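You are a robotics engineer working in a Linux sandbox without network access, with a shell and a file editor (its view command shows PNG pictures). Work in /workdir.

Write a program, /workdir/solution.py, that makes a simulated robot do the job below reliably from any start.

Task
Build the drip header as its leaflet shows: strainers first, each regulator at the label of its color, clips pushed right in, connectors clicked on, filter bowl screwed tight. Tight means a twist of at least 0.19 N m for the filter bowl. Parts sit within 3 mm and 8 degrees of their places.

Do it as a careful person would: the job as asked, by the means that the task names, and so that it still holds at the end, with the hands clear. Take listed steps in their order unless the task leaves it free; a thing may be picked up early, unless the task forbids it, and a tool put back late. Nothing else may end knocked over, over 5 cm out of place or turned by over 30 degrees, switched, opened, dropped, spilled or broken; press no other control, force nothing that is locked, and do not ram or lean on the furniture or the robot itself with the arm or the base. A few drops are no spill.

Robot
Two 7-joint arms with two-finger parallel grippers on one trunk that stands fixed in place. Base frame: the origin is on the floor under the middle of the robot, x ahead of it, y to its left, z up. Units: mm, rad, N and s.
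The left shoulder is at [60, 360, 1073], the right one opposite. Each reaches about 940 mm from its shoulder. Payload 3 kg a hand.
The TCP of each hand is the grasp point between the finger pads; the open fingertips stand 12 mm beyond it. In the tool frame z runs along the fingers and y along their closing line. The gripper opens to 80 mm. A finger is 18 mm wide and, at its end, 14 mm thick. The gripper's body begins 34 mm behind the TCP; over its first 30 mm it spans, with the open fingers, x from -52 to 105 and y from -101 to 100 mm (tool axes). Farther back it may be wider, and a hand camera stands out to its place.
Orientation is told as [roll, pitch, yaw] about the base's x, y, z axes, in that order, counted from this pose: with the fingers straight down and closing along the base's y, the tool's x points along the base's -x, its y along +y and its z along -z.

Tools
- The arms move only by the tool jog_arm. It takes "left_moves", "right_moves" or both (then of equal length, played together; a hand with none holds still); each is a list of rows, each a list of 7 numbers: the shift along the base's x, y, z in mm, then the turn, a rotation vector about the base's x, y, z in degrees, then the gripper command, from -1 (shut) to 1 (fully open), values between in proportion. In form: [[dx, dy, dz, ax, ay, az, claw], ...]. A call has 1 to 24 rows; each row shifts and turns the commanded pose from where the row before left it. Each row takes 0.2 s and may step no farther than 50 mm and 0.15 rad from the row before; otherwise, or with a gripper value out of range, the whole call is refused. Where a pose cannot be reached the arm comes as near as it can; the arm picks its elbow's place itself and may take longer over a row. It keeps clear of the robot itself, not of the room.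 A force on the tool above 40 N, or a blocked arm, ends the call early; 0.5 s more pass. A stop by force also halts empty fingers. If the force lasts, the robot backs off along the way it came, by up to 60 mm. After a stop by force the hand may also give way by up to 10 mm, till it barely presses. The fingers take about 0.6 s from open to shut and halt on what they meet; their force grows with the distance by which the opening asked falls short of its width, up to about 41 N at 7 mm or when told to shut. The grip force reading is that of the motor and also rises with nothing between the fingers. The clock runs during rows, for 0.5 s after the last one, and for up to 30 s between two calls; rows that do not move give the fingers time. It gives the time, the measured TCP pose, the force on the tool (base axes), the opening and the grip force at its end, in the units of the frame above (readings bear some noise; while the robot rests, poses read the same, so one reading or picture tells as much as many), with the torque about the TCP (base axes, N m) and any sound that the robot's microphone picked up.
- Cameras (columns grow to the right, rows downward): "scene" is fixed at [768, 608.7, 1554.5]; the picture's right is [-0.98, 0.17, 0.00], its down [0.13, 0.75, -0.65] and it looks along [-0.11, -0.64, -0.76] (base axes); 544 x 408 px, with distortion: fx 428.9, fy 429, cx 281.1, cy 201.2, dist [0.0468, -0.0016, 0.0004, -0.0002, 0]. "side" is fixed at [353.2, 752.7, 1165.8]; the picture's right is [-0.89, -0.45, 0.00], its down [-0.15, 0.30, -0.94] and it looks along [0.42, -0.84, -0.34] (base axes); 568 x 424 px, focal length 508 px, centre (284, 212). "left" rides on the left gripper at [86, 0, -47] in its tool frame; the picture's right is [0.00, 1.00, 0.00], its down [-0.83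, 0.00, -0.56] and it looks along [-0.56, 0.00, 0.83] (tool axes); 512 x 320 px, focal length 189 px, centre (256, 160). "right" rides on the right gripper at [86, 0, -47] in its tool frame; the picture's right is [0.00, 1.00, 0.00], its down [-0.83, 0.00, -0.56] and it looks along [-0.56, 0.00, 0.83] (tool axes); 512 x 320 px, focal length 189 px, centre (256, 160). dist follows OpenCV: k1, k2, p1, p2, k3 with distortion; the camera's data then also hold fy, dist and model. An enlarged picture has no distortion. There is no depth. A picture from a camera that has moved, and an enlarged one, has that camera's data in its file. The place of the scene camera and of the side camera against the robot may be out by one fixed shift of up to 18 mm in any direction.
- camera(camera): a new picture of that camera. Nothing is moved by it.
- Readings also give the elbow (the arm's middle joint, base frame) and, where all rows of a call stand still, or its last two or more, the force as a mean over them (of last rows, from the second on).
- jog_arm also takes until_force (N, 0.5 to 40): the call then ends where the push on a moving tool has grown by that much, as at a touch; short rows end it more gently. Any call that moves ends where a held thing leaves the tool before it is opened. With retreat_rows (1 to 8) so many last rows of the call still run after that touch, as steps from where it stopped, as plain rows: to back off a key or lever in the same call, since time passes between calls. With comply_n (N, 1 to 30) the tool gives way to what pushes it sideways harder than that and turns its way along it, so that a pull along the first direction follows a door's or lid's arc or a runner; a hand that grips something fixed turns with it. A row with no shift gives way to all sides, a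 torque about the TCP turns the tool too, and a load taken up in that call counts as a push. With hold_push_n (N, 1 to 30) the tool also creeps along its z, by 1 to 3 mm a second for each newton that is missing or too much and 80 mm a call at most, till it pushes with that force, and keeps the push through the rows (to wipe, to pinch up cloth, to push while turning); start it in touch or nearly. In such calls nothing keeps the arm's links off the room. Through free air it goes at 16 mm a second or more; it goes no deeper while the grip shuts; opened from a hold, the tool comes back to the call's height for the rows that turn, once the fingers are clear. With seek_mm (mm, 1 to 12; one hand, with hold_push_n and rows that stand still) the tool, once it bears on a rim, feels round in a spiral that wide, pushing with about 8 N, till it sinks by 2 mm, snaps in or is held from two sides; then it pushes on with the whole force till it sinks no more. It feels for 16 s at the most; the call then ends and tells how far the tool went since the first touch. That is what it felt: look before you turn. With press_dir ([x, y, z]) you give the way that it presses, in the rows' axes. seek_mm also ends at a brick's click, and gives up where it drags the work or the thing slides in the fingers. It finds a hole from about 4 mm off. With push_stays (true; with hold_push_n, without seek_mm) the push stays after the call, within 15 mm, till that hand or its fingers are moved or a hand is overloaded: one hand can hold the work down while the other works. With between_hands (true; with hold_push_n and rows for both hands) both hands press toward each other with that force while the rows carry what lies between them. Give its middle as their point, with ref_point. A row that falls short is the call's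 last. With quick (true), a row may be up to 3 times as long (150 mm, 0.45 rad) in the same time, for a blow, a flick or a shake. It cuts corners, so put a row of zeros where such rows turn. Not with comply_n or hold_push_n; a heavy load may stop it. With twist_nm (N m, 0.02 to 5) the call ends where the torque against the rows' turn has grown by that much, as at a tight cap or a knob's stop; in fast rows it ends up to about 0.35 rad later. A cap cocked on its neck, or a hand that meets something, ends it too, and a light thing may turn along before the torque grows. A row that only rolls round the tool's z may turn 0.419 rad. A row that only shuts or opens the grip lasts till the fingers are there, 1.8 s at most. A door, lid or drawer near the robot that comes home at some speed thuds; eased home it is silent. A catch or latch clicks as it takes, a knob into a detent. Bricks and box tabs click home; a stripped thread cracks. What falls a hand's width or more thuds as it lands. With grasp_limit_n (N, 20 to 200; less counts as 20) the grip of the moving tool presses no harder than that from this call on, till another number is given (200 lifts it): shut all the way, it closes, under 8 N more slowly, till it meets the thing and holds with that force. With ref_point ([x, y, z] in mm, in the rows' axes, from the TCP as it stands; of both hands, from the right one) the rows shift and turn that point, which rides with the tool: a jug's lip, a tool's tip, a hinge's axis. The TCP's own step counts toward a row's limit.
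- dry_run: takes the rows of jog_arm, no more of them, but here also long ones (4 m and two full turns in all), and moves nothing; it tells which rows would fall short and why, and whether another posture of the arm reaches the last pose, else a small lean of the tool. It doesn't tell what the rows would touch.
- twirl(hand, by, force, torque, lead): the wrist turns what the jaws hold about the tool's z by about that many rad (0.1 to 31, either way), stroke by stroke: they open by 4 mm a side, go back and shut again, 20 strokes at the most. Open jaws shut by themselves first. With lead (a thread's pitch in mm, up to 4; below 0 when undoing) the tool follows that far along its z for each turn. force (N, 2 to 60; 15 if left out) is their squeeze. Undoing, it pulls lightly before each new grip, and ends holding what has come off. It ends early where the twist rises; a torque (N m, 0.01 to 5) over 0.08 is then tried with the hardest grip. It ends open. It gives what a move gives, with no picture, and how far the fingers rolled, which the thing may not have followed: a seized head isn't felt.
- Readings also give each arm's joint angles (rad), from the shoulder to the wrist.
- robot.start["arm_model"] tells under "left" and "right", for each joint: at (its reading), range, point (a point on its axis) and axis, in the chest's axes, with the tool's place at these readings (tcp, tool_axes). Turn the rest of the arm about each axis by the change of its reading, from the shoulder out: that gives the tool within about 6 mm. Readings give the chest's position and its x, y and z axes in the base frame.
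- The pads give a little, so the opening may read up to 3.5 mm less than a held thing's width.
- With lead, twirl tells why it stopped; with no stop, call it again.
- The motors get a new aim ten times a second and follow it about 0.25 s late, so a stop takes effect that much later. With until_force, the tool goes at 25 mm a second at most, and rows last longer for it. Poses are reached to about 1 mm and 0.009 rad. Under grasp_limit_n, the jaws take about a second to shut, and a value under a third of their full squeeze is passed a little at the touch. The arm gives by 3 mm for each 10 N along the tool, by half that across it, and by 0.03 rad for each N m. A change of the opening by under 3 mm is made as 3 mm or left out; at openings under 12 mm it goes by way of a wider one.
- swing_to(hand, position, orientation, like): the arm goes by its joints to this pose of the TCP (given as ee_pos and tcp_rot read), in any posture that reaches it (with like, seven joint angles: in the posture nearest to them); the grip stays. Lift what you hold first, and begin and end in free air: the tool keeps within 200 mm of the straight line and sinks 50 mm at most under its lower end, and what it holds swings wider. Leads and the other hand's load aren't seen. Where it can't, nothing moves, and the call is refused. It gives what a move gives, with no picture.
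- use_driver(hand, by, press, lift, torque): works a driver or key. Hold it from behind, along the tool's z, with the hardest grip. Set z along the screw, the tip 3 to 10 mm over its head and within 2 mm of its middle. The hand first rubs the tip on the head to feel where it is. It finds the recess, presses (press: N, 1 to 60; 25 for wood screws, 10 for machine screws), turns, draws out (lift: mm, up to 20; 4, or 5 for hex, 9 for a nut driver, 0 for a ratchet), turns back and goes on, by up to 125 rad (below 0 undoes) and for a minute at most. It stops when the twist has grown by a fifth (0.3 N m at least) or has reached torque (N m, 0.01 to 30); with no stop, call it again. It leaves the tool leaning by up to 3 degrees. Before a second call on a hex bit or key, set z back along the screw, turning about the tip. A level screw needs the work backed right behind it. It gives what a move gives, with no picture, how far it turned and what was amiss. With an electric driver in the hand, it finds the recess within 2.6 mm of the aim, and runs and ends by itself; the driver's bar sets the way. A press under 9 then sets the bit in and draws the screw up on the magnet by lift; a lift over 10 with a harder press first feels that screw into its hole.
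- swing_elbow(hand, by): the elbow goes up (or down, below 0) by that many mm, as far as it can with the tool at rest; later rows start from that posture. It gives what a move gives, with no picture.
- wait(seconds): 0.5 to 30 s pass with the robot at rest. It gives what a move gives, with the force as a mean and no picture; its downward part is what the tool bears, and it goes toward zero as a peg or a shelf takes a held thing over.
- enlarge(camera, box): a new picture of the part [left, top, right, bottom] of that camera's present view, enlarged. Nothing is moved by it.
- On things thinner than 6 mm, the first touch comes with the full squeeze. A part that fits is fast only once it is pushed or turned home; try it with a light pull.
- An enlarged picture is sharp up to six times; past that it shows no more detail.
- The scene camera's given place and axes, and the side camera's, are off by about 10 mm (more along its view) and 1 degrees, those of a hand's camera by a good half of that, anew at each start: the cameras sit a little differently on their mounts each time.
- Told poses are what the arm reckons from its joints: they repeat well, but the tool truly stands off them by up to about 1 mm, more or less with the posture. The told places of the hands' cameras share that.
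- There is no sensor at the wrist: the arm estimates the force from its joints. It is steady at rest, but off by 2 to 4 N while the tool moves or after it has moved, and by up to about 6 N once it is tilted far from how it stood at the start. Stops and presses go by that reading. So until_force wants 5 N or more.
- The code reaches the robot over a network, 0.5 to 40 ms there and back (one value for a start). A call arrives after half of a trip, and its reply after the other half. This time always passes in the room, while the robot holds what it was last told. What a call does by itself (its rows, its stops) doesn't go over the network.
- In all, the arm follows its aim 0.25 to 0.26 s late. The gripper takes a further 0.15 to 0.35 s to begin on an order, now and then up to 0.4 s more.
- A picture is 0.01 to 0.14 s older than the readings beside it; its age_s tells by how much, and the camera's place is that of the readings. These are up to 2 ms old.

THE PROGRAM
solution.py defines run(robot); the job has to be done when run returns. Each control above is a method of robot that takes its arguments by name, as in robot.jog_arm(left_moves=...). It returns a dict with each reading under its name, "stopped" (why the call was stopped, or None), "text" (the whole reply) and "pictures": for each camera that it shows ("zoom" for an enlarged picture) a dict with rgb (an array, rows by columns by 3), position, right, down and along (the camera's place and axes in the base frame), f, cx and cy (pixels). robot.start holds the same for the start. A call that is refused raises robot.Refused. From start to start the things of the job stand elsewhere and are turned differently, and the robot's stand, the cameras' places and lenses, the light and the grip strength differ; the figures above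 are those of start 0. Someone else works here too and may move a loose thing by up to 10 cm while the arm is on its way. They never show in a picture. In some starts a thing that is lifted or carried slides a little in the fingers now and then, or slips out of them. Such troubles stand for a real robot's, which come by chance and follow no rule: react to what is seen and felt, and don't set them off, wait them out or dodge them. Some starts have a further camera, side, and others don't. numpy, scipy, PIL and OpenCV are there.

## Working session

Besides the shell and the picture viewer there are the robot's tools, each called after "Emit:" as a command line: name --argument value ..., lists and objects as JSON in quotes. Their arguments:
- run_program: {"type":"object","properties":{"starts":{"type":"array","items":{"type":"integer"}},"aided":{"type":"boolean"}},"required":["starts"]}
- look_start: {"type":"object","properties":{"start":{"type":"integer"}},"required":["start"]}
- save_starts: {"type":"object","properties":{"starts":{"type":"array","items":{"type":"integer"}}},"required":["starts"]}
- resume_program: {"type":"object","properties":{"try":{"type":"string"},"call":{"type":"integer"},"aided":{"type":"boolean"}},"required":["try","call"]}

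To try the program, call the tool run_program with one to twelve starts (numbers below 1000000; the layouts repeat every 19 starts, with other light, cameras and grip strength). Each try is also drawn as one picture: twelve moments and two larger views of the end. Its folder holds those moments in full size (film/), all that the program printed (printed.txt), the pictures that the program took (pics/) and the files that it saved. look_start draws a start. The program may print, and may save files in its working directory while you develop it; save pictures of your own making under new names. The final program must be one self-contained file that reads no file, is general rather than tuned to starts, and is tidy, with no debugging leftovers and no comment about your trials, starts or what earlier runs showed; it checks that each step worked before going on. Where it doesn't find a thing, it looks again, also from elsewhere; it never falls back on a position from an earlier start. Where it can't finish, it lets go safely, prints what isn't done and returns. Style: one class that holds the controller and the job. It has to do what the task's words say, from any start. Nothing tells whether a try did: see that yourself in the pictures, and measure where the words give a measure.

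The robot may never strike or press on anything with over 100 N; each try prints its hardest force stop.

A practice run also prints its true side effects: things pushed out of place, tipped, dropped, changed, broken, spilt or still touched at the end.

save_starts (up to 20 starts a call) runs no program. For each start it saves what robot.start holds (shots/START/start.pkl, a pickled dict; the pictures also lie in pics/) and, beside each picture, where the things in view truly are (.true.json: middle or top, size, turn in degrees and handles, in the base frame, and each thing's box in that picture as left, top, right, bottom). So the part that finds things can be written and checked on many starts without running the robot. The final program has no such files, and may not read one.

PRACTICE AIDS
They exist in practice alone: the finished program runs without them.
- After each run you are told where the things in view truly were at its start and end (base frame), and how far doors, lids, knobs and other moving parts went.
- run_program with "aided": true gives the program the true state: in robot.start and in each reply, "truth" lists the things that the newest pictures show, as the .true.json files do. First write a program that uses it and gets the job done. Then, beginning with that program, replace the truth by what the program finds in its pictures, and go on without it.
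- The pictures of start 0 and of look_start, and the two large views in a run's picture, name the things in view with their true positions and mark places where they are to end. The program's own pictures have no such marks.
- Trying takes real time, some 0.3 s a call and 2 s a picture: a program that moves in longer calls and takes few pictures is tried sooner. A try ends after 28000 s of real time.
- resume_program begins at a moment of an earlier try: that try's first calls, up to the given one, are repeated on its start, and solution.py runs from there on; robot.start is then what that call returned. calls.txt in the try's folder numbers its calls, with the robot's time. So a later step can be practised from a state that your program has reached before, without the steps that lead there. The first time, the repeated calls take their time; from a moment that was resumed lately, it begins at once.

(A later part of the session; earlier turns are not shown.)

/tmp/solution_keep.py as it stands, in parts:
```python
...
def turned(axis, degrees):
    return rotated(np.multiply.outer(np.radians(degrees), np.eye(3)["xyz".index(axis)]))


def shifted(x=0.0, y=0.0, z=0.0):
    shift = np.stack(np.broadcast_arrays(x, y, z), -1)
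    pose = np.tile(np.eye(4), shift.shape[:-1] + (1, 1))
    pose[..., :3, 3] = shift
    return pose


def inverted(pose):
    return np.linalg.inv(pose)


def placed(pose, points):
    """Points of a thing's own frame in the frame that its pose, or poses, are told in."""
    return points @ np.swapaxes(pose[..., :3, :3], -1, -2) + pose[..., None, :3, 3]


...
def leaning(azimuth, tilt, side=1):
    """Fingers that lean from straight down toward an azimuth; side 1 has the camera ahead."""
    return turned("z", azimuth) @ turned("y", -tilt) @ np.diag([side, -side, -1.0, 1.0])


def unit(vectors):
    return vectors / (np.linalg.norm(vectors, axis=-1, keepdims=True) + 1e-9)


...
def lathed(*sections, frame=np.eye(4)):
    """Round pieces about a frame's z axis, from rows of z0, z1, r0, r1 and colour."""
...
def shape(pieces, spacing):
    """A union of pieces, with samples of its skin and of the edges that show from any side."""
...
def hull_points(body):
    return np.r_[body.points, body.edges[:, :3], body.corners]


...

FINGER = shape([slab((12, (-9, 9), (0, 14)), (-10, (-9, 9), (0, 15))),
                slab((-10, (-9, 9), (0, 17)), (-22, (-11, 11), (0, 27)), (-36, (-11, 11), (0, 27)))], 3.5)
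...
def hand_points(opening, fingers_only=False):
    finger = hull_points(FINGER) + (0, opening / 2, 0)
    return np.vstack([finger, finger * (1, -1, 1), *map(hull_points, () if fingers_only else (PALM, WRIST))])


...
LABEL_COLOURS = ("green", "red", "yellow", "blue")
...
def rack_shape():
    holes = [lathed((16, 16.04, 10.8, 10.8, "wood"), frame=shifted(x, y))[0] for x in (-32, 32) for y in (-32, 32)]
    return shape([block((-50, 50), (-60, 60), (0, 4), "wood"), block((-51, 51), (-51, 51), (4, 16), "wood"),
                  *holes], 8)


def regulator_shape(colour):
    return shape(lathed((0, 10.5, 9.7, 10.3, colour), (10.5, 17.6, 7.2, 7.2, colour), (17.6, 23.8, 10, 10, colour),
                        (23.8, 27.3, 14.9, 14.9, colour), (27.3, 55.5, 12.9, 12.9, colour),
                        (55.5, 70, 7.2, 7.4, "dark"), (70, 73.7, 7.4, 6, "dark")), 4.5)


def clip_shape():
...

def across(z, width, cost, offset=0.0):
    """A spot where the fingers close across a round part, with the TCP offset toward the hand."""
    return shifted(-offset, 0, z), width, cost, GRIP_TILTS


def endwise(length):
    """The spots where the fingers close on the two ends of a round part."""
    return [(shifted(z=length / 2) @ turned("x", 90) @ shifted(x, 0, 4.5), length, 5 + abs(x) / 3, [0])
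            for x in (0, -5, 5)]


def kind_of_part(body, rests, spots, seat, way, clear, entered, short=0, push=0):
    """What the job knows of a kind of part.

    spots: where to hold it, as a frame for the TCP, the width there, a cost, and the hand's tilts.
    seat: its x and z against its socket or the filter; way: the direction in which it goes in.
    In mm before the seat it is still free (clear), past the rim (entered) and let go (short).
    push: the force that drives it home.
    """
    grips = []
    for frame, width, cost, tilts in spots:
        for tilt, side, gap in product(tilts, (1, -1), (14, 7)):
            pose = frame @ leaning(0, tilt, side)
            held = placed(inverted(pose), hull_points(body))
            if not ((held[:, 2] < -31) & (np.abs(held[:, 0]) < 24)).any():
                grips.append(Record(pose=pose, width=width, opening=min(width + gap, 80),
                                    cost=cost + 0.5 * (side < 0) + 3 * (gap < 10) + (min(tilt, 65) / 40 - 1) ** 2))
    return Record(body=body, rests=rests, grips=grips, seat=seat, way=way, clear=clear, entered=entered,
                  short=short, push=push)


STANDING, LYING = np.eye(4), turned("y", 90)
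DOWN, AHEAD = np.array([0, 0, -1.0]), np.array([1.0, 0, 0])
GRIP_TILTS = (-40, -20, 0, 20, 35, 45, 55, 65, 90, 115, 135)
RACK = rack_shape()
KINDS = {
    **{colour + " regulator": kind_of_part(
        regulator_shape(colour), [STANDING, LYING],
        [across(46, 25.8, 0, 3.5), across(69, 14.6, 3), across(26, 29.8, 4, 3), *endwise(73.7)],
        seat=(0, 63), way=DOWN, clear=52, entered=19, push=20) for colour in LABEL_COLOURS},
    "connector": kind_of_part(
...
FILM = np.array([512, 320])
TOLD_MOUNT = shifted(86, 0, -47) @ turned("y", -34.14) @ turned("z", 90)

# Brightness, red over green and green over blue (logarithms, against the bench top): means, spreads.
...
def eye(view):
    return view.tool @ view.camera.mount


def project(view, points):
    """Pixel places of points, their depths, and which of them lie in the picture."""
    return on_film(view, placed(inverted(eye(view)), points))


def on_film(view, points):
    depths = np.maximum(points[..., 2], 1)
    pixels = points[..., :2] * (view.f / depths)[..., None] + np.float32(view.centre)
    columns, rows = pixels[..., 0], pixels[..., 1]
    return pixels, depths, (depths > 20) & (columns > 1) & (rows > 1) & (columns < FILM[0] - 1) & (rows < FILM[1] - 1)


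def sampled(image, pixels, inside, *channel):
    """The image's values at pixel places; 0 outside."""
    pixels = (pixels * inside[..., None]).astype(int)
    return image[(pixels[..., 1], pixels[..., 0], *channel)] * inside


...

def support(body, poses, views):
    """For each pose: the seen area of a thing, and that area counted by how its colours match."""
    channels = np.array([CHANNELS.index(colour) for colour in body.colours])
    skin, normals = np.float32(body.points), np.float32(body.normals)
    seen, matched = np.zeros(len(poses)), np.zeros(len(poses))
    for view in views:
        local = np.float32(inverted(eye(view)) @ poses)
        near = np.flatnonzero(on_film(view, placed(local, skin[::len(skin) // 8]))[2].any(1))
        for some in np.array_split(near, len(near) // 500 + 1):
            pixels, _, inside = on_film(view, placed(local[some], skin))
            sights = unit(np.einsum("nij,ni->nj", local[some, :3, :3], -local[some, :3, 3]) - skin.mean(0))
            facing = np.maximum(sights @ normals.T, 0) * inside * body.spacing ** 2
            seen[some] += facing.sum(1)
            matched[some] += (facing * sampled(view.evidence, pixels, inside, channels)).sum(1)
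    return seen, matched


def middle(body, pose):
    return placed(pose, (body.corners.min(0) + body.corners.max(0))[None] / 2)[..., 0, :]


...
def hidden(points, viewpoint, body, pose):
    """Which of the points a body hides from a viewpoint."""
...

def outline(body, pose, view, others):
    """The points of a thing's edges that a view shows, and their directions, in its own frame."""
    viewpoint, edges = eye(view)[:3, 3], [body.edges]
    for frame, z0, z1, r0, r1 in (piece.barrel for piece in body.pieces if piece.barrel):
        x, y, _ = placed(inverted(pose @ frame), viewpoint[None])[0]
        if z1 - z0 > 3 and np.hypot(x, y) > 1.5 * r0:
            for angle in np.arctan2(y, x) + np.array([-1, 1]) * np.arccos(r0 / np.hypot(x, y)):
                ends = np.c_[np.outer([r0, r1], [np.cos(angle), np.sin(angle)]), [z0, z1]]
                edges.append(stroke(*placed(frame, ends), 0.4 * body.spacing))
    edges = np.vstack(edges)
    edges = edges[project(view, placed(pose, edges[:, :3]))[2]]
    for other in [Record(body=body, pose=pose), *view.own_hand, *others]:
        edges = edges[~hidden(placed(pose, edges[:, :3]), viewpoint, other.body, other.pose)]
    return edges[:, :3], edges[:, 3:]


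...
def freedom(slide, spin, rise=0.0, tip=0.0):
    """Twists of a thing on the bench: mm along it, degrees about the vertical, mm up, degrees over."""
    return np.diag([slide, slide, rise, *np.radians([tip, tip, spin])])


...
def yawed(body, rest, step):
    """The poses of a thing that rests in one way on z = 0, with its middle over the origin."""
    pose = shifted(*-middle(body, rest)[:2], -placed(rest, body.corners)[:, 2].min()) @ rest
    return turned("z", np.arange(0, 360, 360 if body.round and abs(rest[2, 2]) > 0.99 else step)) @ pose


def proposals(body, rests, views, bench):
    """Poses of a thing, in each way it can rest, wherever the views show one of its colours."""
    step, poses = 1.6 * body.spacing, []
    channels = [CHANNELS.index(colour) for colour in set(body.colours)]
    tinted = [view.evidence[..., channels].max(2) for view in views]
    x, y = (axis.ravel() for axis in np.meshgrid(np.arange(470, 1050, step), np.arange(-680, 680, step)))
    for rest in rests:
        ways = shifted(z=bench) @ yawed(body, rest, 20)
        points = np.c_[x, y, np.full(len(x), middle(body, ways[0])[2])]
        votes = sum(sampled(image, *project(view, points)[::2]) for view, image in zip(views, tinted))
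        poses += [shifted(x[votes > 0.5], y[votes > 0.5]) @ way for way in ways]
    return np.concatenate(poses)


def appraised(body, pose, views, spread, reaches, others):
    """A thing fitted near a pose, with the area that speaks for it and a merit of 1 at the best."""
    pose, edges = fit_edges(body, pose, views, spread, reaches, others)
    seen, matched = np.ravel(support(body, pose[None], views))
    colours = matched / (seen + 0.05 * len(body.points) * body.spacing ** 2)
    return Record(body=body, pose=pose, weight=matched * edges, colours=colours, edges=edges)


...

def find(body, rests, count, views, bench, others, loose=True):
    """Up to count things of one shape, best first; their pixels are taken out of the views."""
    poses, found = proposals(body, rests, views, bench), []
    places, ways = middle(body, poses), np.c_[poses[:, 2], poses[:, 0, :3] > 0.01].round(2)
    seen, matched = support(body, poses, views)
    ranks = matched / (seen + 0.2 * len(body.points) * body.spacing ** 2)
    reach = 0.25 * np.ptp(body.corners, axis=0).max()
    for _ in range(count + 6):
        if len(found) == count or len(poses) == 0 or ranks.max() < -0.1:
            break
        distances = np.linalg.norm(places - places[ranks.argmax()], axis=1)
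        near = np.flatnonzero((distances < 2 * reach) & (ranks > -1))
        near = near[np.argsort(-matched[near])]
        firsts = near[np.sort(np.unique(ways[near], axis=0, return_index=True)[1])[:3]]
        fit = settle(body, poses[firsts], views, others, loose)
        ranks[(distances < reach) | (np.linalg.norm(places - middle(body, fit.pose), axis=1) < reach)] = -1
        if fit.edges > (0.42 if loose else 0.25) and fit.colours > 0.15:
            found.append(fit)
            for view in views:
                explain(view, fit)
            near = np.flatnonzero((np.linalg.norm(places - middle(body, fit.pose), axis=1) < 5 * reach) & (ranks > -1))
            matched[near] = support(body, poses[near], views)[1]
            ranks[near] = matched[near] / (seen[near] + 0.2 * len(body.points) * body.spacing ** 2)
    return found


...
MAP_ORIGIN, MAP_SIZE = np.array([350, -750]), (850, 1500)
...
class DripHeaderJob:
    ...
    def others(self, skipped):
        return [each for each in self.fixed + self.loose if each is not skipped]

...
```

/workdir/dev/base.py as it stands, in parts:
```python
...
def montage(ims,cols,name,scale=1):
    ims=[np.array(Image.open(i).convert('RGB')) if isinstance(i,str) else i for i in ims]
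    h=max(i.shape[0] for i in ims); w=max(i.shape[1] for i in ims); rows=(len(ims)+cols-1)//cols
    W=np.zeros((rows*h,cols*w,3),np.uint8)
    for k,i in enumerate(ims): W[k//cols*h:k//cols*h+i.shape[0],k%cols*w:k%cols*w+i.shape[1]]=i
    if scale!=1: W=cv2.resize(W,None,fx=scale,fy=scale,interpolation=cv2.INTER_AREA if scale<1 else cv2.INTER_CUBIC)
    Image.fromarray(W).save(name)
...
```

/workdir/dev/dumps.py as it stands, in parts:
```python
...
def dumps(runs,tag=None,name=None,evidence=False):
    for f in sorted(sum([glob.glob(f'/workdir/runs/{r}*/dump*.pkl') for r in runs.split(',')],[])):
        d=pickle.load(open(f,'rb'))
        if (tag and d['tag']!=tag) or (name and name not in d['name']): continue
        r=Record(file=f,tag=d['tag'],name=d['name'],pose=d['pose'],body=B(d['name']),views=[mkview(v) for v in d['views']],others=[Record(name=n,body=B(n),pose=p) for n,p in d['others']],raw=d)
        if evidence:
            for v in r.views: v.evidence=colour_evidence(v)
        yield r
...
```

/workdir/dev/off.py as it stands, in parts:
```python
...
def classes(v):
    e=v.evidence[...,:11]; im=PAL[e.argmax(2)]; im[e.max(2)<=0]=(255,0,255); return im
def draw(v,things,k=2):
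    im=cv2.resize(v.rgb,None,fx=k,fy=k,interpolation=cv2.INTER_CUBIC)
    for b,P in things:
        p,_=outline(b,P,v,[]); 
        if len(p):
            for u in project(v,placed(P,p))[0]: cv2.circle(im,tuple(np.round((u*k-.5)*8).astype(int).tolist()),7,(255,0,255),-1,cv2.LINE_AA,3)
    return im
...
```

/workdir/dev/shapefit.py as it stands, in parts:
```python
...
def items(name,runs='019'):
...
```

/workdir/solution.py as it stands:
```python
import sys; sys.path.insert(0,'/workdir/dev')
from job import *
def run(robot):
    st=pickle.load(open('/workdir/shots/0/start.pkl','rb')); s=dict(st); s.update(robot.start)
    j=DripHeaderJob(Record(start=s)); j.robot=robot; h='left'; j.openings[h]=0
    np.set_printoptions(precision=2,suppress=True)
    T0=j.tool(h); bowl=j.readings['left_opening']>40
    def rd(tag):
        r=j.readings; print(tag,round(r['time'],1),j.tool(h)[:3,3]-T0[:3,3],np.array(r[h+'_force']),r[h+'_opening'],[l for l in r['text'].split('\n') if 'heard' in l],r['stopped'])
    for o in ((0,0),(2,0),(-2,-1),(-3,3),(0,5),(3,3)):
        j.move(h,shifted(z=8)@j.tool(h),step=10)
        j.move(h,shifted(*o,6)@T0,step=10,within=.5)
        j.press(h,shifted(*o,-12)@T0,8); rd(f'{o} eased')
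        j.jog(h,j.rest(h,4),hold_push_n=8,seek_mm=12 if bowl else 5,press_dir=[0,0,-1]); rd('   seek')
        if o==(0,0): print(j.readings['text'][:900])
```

```bash
cd /workdir; cp /tmp/solution_keep.py solution.py; cp -r src /tmp/src_v1; python3 - <<'E'
p='src/p3_things.py'; s=open(p).read()
a=s.index('def across('); 
s=s[:a]+'''def across(z, width, cost, offset=0.0):
    """A spot where the fingers close across a round part, with the TCP offset toward the hand."""
    return shifted(-offset, 0, z), width, cost, GRIP_TILTS


def endwise(length):
    """The spots where the fingers close on the two ends of a round part."""
    return [(shifted(z=length / 2) @ turned("x", 90) @ shifted(x, 0, 4.5), length, 5 + abs(x) / 3, [0])
            for x in (0, -5, 5)]


def clip_spots():
    """The spots where the fingers close on the sides of a clip's handle, and on its ends."""
    return [(shifted(-22, 0, 16.8), 11.6, 0, GRIP_TILTS), (shifted(-12, 0, 18.5), 11.6, 4, GRIP_TILTS),
            (shifted(-20, 0, 3), 11.6, 4, (160, 180)),
            *[(shifted(-16.7, y, z) @ turned("z", yaw), 23, 5 + abs(y) / 4, GRIP_TILTS)
              for y, z in ((0, 19), (-5, 19), (5, 19), (-10, 15), (10, 15)) for yaw in (-90, 90)]]


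def grips_at(body, spots):
    """The grips in which only the pads touch a part; those cost more that have the camera see it end on."""
    grips = []
    for frame, width, cost, tilts in spots:
        for tilt, side in product(tilts, (1, -1)):
            pose = frame @ leaning(0, tilt, side)
            x, y, z = placed(inverted(pose), hull_points(body)).T
            on_palm = (z < -31) & (np.abs(x) < 24)
            on_fingers = (np.abs(x) < 9.5) & (np.abs(z) < 12.5) & (np.abs(y) > width / 2 + 0.5)
            end_on = body.round * max(abs(unit((pose @ TOLD_MOUNT)[:3, 3] - frame[:3, 3])[2]) - 0.9, 0)
            awkward = 30 * end_on + 0.5 * (side < 0) + (min(tilt, 65) / 40 - 1) ** 2
            if not (on_palm | on_fingers).any():
                grips += [Record(pose=pose, width=width, opening=min(width + gap, 80), cost=cost + awkward + extra)
                          for gap, extra in ((14, 0), (7, 3))]
    return grips


def kind_of_part(body, rests, spots, seat, way, clear, entered, short=0, push=0):
    """What the job knows of a kind of part.

    rests: the ways in which it can lie on the bench.
    spots: where to hold it, as a frame for the TCP, the width there, a cost, and the hand's tilts.
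    seat: its x and z against its socket or the filter; way: the direction in which it goes in.
    In mm before the seat it is still free (clear), past the rim (entered) and let go (short).
    push: the force that drives it home.
    """
    return Record(body=body, rests=rests, grips=grips_at(body, spots), seat=seat, way=way, clear=clear,
                  entered=entered, short=short, push=push)


STANDING, LYING, UPENDED = np.eye(4), turned("y", 90), turned("x", 180)
DOWN, AHEAD = np.array([0, 0, -1.0]), np.array([1.0, 0, 0])
GRIP_TILTS = (-40, -20, 0, 20, 35, 45, 55, 65, 90, 115, 135)
RACK = rack_shape()
KINDS = {
    **{colour + " regulator": kind_of_part(
        regulator_shape(colour), [STANDING, LYING],
        [across(46, 26, 0, 3.5), across(72, 15, 3), across(26, 30, 4, 3), *endwise(74)],
        seat=(0, 63), way=DOWN, clear=52, entered=19, push=16) for colour in LABEL_COLOURS},
    "connector": kind_of_part(
        shape(lathed((0, 20.1, 13.45, 13.45, "yellow"), (20.1, 24.7, 12.6, 12.6, "yellow"),
                     (24.7, 26.2, 12.6, 11.1, "yellow"), (26.2, 32, 5.3, 4.4, "yellow"),
                     (32, 38, 5.7, 4.4, "yellow"), (38, 44, 5.7, 4.3, "yellow")), 4), [STANDING, LYING],
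        [across(17, 26.9, 0, 3.5), across(8, 26.9, 2, 3.5), *endwise(44)],
        seat=(0, 119), way=DOWN, clear=32, entered=16.5, push=26),
    "screen": kind_of_part(
        shape(lathed((0, 8, 15, 15, "dark"), (8, 52, 14.2, 14.2, "mesh"),
                     (52, 60, 15, 15, "dark"), (60, 60.04, 10.1, 10.1, "dark")), 4.5), [STANDING, LYING],
        [across(45, 29.5, 0, 2), across(25, 29.5, 3, 2), *endwise(60)],
        seat=(0, 68), way=DOWN, clear=28, entered=10, push=10),
    "bowl": kind_of_part(
        shape(lathed((0, 20, 25.7, 25.8, "mesh"), (20, 82.8, 24, 23.8, "pane"),
                     (82.8, 85.5, 23.8, 21.3, "glass")), 7), [STANDING, LYING, UPENDED],
        [across(68, 48, 0), across(40, 48, 2), across(15, 51.5, 4)],
        seat=(0, 62.4), way=DOWN, clear=78, entered=4),
    "clip": kind_of_part(
        clip_shape(), [STANDING, turned("x", 115), turned("x", -115), UPENDED], clip_spots(),
        seat=(-12, 77.2), way=AHEAD, clear=42, entered=24, push=22),
    "strainer": kind_of_part(
        shape(lathed((0, 16.3, 9.85, 9.85, "mesh"), (16.3, 17.6, 7.9, 7.9, "white"),
                     (17.6, 54.5, 3.4, 3.4, "white"), (54.5, 58.2, 3.4, 1.6, "white")), 3), [STANDING, LYING],
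        [across(55, 6.8, 0), across(55, 6.8, 2, 7), across(36, 6.8, 3, 9), across(9, 19.7, 4, 7)],
        seat=(0, 44), way=DOWN, clear=55, entered=10, short=6),
}
FINGERTIPS = Record(body=Record(round=True), grips=[
    Record(pose=leaning(0, tilt, side) @ shifted(9 * side, 0, -13), width=0, opening=0, cost=tilt / 30)
    for tilt in (10, 25, 40, 55) for side in (1, -1)])


def thing(name, pose):
    return Record(name=name, kind=KINDS[name], body=KINDS[name].body, pose=pose)
'''
open(p,'w').write(s)

p='src/p4_vision.py'; s=open(p).read()
s=s.replace('''TOLD_MOUNT = shifted(86, 0, -47) @ turned("y", -34.14) @ turned("z", 90)
''','')
s=s.replace('''def support(body, poses, views):
    """For each pose: the seen area of a thing, and that area counted by how its colours match."""''','''def support(body, poses, views, others=None):
    """For each pose: the seen area of a thing, and that area counted by how its colours match.

    Given the other things, there is only one pose, and what they hide of it is left out.
    """''')
s=s.replace('''        for some in np.array_split(near, len(near) // 500 + 1):
            pixels, _, inside = on_film(view, placed(local[some], skin))
''','''        for some in np.array_split(near, len(near) // 500 + 1):
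            pixels, _, inside = on_film(view, placed(local[some], skin))
            if others is not None:
                inside &= shown(body.points, body, poses[0], view, others)
''')
s=s.replace('''def outline(body, pose, view, others):''','''def shown(points, body, pose, view, others):
    """Which of a thing's own points a view shows."""
    points = placed(pose, points)
    visible = project(view, points)[2]
    for other in [Record(body=body, pose=pose), *view.own_hand, *others]:
        visible[visible] = ~hidden(points[visible], eye(view)[:3, 3], other.body, other.pose)
    return visible


def outline(body, pose, view, others):''')
s=s.replace('''    edges = edges[project(view, placed(pose, edges[:, :3]))[2]]
    for other in [Record(body=body, pose=pose), *view.own_hand, *others]:
        edges = edges[~hidden(placed(pose, edges[:, :3]), viewpoint, other.body, other.pose)]
''','''    edges = edges[shown(edges[:, :3], body, pose, view, others)]
''')
s=s.replace('np.ravel(support(body, pose[None], views))','np.ravel(support(body, pose[None], views, others))')
s=s.replace('''def proposals(body, rests, views, bench):
    """Poses of a thing, in each way it can rest, wherever the views show one of its colours."""
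    step, poses = 1.6 * body.spacing, []''','''def proposals(body, rests, views, floor):
    """Poses of a thing, in each way it can rest on a floor's relief, wherever the views show one of its colours."""
    step, poses = 1.6 * body.spacing, []''')
s=s.replace('''    for rest in rests:
        ways = shifted(z=bench) @ yawed(body, rest, 20)
        points = np.c_[x, y, np.full(len(x), middle(body, ways[0])[2])]
        votes = sum(sampled(image, *project(view, points)[::2]) for view, image in zip(views, tinted))
        poses += [shifted(x[votes > 0.5], y[votes > 0.5]) @ way for way in ways]''','''    z = floor[tuple(np.int32(np.c_[x, y] - MAP_ORIGIN).T)]
    spots = np.unique(np.r_[np.c_[x, y, z], np.c_[x, y, np.full(len(x), floor.min())]], axis=0)
    for rest in rests:
        ways = yawed(body, rest, 20)
        points = spots + middle(body, ways[0])
        votes = sum(sampled(image, *project(view, points)[::2]) for view, image in zip(views, tinted))
        poses += [shifted(*spots[votes > 0.5].T) @ way for way in ways]''')
s=s.replace('def find(body, rests, count, views, bench, others, loose=True):','def find(body, rests, count, views, floor, others, loose=True):').replace('proposals(body, rests, views, bench), []','proposals(body, rests, views, floor), []')
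open(p,'w').write(s)
p='src/p2_shapes.py'; s=open(p).read()
s=s.replace('''FINGER = shape(''','''TOLD_MOUNT = shifted(86, 0, -47) @ turned("y", -34.14) @ turned("z", 90)
FINGER = shape(''')
open(p,'w').write(s)
E
cat > /tmp/t.py <<'E'
from dumps import *
for n,k in KINDS.items():
    if n[:3] in('red','yel','blu'): continue
    G={}
    for g in k.grips[::2]:
        z=g.pose[:3,2]; G.setdefault((tuple(g.pose[:3,3].round().tolist()),g.width),[]).append(round(np.degrees(np.arccos(-z[2]))))
    print(n,len(k.grips)); 
    for a,b in G.items(): print('   ',a,b[::2])
for g in FINGERTIPS.grips: print(placed(g.pose,hand_points(0,True))[:,2].min().round(2),placed(g.pose,hand_points(0,True))[placed(g.pose,hand_points(0,True))[:,2].argmin()],end='; ')
print()
for n in ('strainer','regulator','clip','connector','screen','bowl'):
    R=[];N=[]
    for d in dumps('019','seated',n,True):
        f=appraised(d.body,d.pose,d.views,freedom(1.5,3,2,2),(3,2,1.5,1,1),d.others); R.append([f.colours,f.edges])
        if n in('screen','bowl'): continue
        for dy in(-65,65):
            P=shifted(y=dy)@d.pose; y=(P[1,3]-d.others[0].pose[1,3])
            if -200<y<5 and not any(n in o.name and abs(o.pose[1,3]-P[1,3])<9 for o in d.others):
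                f=appraised(d.body,P,d.views,freedom(1.5,3,2,2),(3,2,1.5,1,1),d.others); N.append([f.colours,f.edges])
    R=np.array(R); print(n,len(R),'mean',R.mean(0),'min',R.min(0),'| empty',len(N),np.max(N,0) if N else '')
E
dev/py /tmp/t.py
```

```text
green regulator 116
    ((-4.0, 0.0, 46.0), 26) [40, 20, 0, 20, 35, 45, 55, 65, 90, 115]
    ((0.0, 0.0, 72.0), 15) [40, 20, 0, 20, 35, 45, 55, 65, 90, 115]
    ((-3.0, 0.0, 26.0), 30) [45, 55, 65, 90, 115, 135]
    ((0.0, -4.0, 37.0), 74) [90]
    ((-5.0, -4.0, 37.0), 74) [90]
    ((5.0, -4.0, 37.0), 74) [90]
connector 84
    ((-4.0, 0.0, 17.0), 26.9) [40, 20, 0, 20, 35, 45, 55, 65, 90, 115, 135]
    ((-4.0, 0.0, 8.0), 26.9) [35, 45, 55, 65, 90, 115, 135]
    ((0.0, -4.0, 22.0), 44) [90]
    ((-5.0, -4.0, 22.0), 44) [90]
    ((5.0, -4.0, 22.0), 44) [90]
screen 72
    ((-2.0, 0.0, 45.0), 29.5) [40, 20, 0, 20, 35, 45, 55, 65, 90, 115]
    ((-2.0, 0.0, 25.0), 29.5) [55, 65, 90, 115, 135]
    ((0.0, -4.0, 30.0), 60) [90]
    ((-5.0, -4.0, 30.0), 60) [90]
    ((5.0, -4.0, 30.0), 60) [90]
bowl 52
    ((0.0, 0.0, 68.0), 48) [40, 20, 0, 20, 35, 45, 55, 65, 90]
    ((0.0, 0.0, 40.0), 48) [90]
    ((0.0, 0.0, 15.0), 51.5) [90, 115, 135]
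clip 356
    ((-22.0, 0.0, 17.0), 11.6) [40, 20, 0, 20, 35, 45, 55, 65, 90, 115, 135]
    ((-12.0, 0.0, 18.0), 11.6) [40, 20, 0, 20, 35, 45, 55, 65, 90, 115, 135]
    ((-20.0, 0.0, 3.0), 11.6) [160, 180]
    ((-17.0, 0.0, 19.0), 23) [40, 20, 0, 20, 35, 45, 55, 65, 90, 115, 135, 40, 20, 0, 20, 35, 45, 55, 65, 90, 115, 135]
    ((-17.0, -5.0, 19.0), 23) [20, 0, 20, 45, 55, 65, 90, 115, 135, 40, 20, 0, 20, 45, 55, 65, 90, 115, 135]
    ((-17.0, 5.0, 19.0), 23) [40, 20, 0, 20, 35, 45, 55, 65, 90, 115, 135, 20, 0, 20, 45, 55, 65, 90, 115, 135]
    ((-17.0, -10.0, 15.0), 23) [90, 90]
    ((-17.0, 10.0, 15.0), 23) [90, 90]
strainer 156
    ((0.0, 0.0, 55.0), 6.8) [40, 20, 0, 20, 35, 45, 55, 65, 90, 115]
    ((-7.0, 0.0, 55.0), 6.8) [40, 20, 0, 20, 35, 45, 55, 65, 90, 115, 135]
    ((-9.0, 0.0, 36.0), 6.8) [40, 20, 0, 20, 35, 45, 55, 65, 90, 115, 135]
    ((-7.0, 0.0, 9.0), 19.7) [35, 45, 55, 65, 90, 115, 135]
0.98 [-0.17 -1.17  0.98]; 0.98 [-0.17  1.17  0.98]; 0.91 [-0.42 -1.17  0.91]; 0.91 [-0.42  1.17  0.91]; 0.77 [-0.64 -1.17  0.77]; 0.77 [-0.64  1.17  0.77]; 0.57 [-0.82 -1.17  0.57]; 0.57 [-0.82  1.17  0.57]; 
strainer 24 mean [0.27 0.84] min [0.23 0.71] | empty 18 [-0.14  0.53]
regulator 23 mean [0.63 0.93] min [0.58 0.9 ] | empty 18 [0.   0.61]
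clip 20 mean [0.57 0.97] min [0.46 0.87] | empty 15 [-0.59  0.63]
connector 20 mean [0.64 0.96] min [0.54 0.91] | empty 15 [0.44 0.99]
screen 5 mean [0.74 0.95] min [0.73 0.9 ] | empty 0 
bowl 10 mean [0.42 0.95] min [0.05 0.89] | empty 0 
```

```bash
cd /workdir; cat > /tmp/t.py <<'E'
from dumps import *
ims=[]
for n in ('connector','bowl'):
    for d in dumps('019','seated',n,True):
        if n=='bowl':
            f=appraised(d.body,d.pose,d.views,freedom(1.5,3,2,2),(3,2,1.5,1,1),d.others); print(d.file[-22:],round(f.colours,2),round(f.edges,2),f.pose[:3,3]-d.pose[:3,3])
            if f.colours<.2: ims+=[draw(d.views[0],[(d.body,f.pose)],1),classes(d.views[0])]
            continue
        for dy in(-65,65):
            P=shifted(y=dy)@d.pose; y=(P[1,3]-d.others[0].pose[1,3])
            if -200<y<5 and not any(n in o.name and abs(o.pose[1,3]-P[1,3])<9 for o in d.others):
                f=appraised(d.body,P,d.views,freedom(1.5,3,2,2),(3,2,1.5,1,1),d.others); print(round(y),round(f.colours,2),round(f.edges,2),f.pose[:3,3]-P[:3,3])
                if f.colours>.1: ims.append(draw(d.views[0],[(d.body,f.pose)],1))
montage(ims[:6],3,'/tmp/a.png')
E
dev/py /tmp/t.py
```

```text
-65 0.0 0.0 [0. 0. 0.]
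-130 0.0 0.55 [-0.22 -0.26 -0.27]
-195 0.0 0.45 [-0.3  -0.18  0.35]
-131 0.44 0.55 [0.28 0.36 0.36]
-65 0.0 0.4 [-0.08  0.93 -0.11]
-130 -0.51 0.55 [1.39 0.81 1.02]
-131 -0.35 0.59 [-0.71  0.1  -0.57]
-1 -0.0 0.35 [-1.26  0.17 -0.27]
-196 0.0 0.0 [0. 0. 0.]
-65 0.0 0.0 [0. 0. 0.]
-130 -0.49 0.68 [-0.42 -0.92  1.13]
-195 -0.39 0.99 [ 0.62 -0.88 -0.52]
-195 -0.79 0.49 [-0.71 -0.08  1.01]
-65 -0.36 0.45 [-0.31 -0.38 -0.24]
0 -0.57 0.52 [-0.29  0.52 -0.14]
19_start19/dump082.pkl 0.47 0.94 [-0.06  0.16  0.65]
19_start19/dump083.pkl 0.44 0.95 [ 0.38 -0.22  2.23]
19_start26/dump075.pkl 0.45 0.91 [-0.12  1.79  2.28]
19_start26/dump076.pkl 0.53 0.97 [-0.14  0.46  2.62]
19_start27/dump075.pkl 0.49 1.0 [ 0.48  1.68 -0.01]
19_start27/dump076.pkl 0.55 0.95 [0.82 0.15 0.67]
19_start32/dump071.pkl 0.43 0.89 [-0.53  1.18  0.86]
19_start32/dump072.pkl 0.27 0.97 [0.97 0.12 0.4 ]
19_start36/dump079.pkl 0.53 0.98 [-0.38  0.23  1.19]
19_start36/dump080.pkl 0.05 0.95 [-1.12  1.91  2.04]
```

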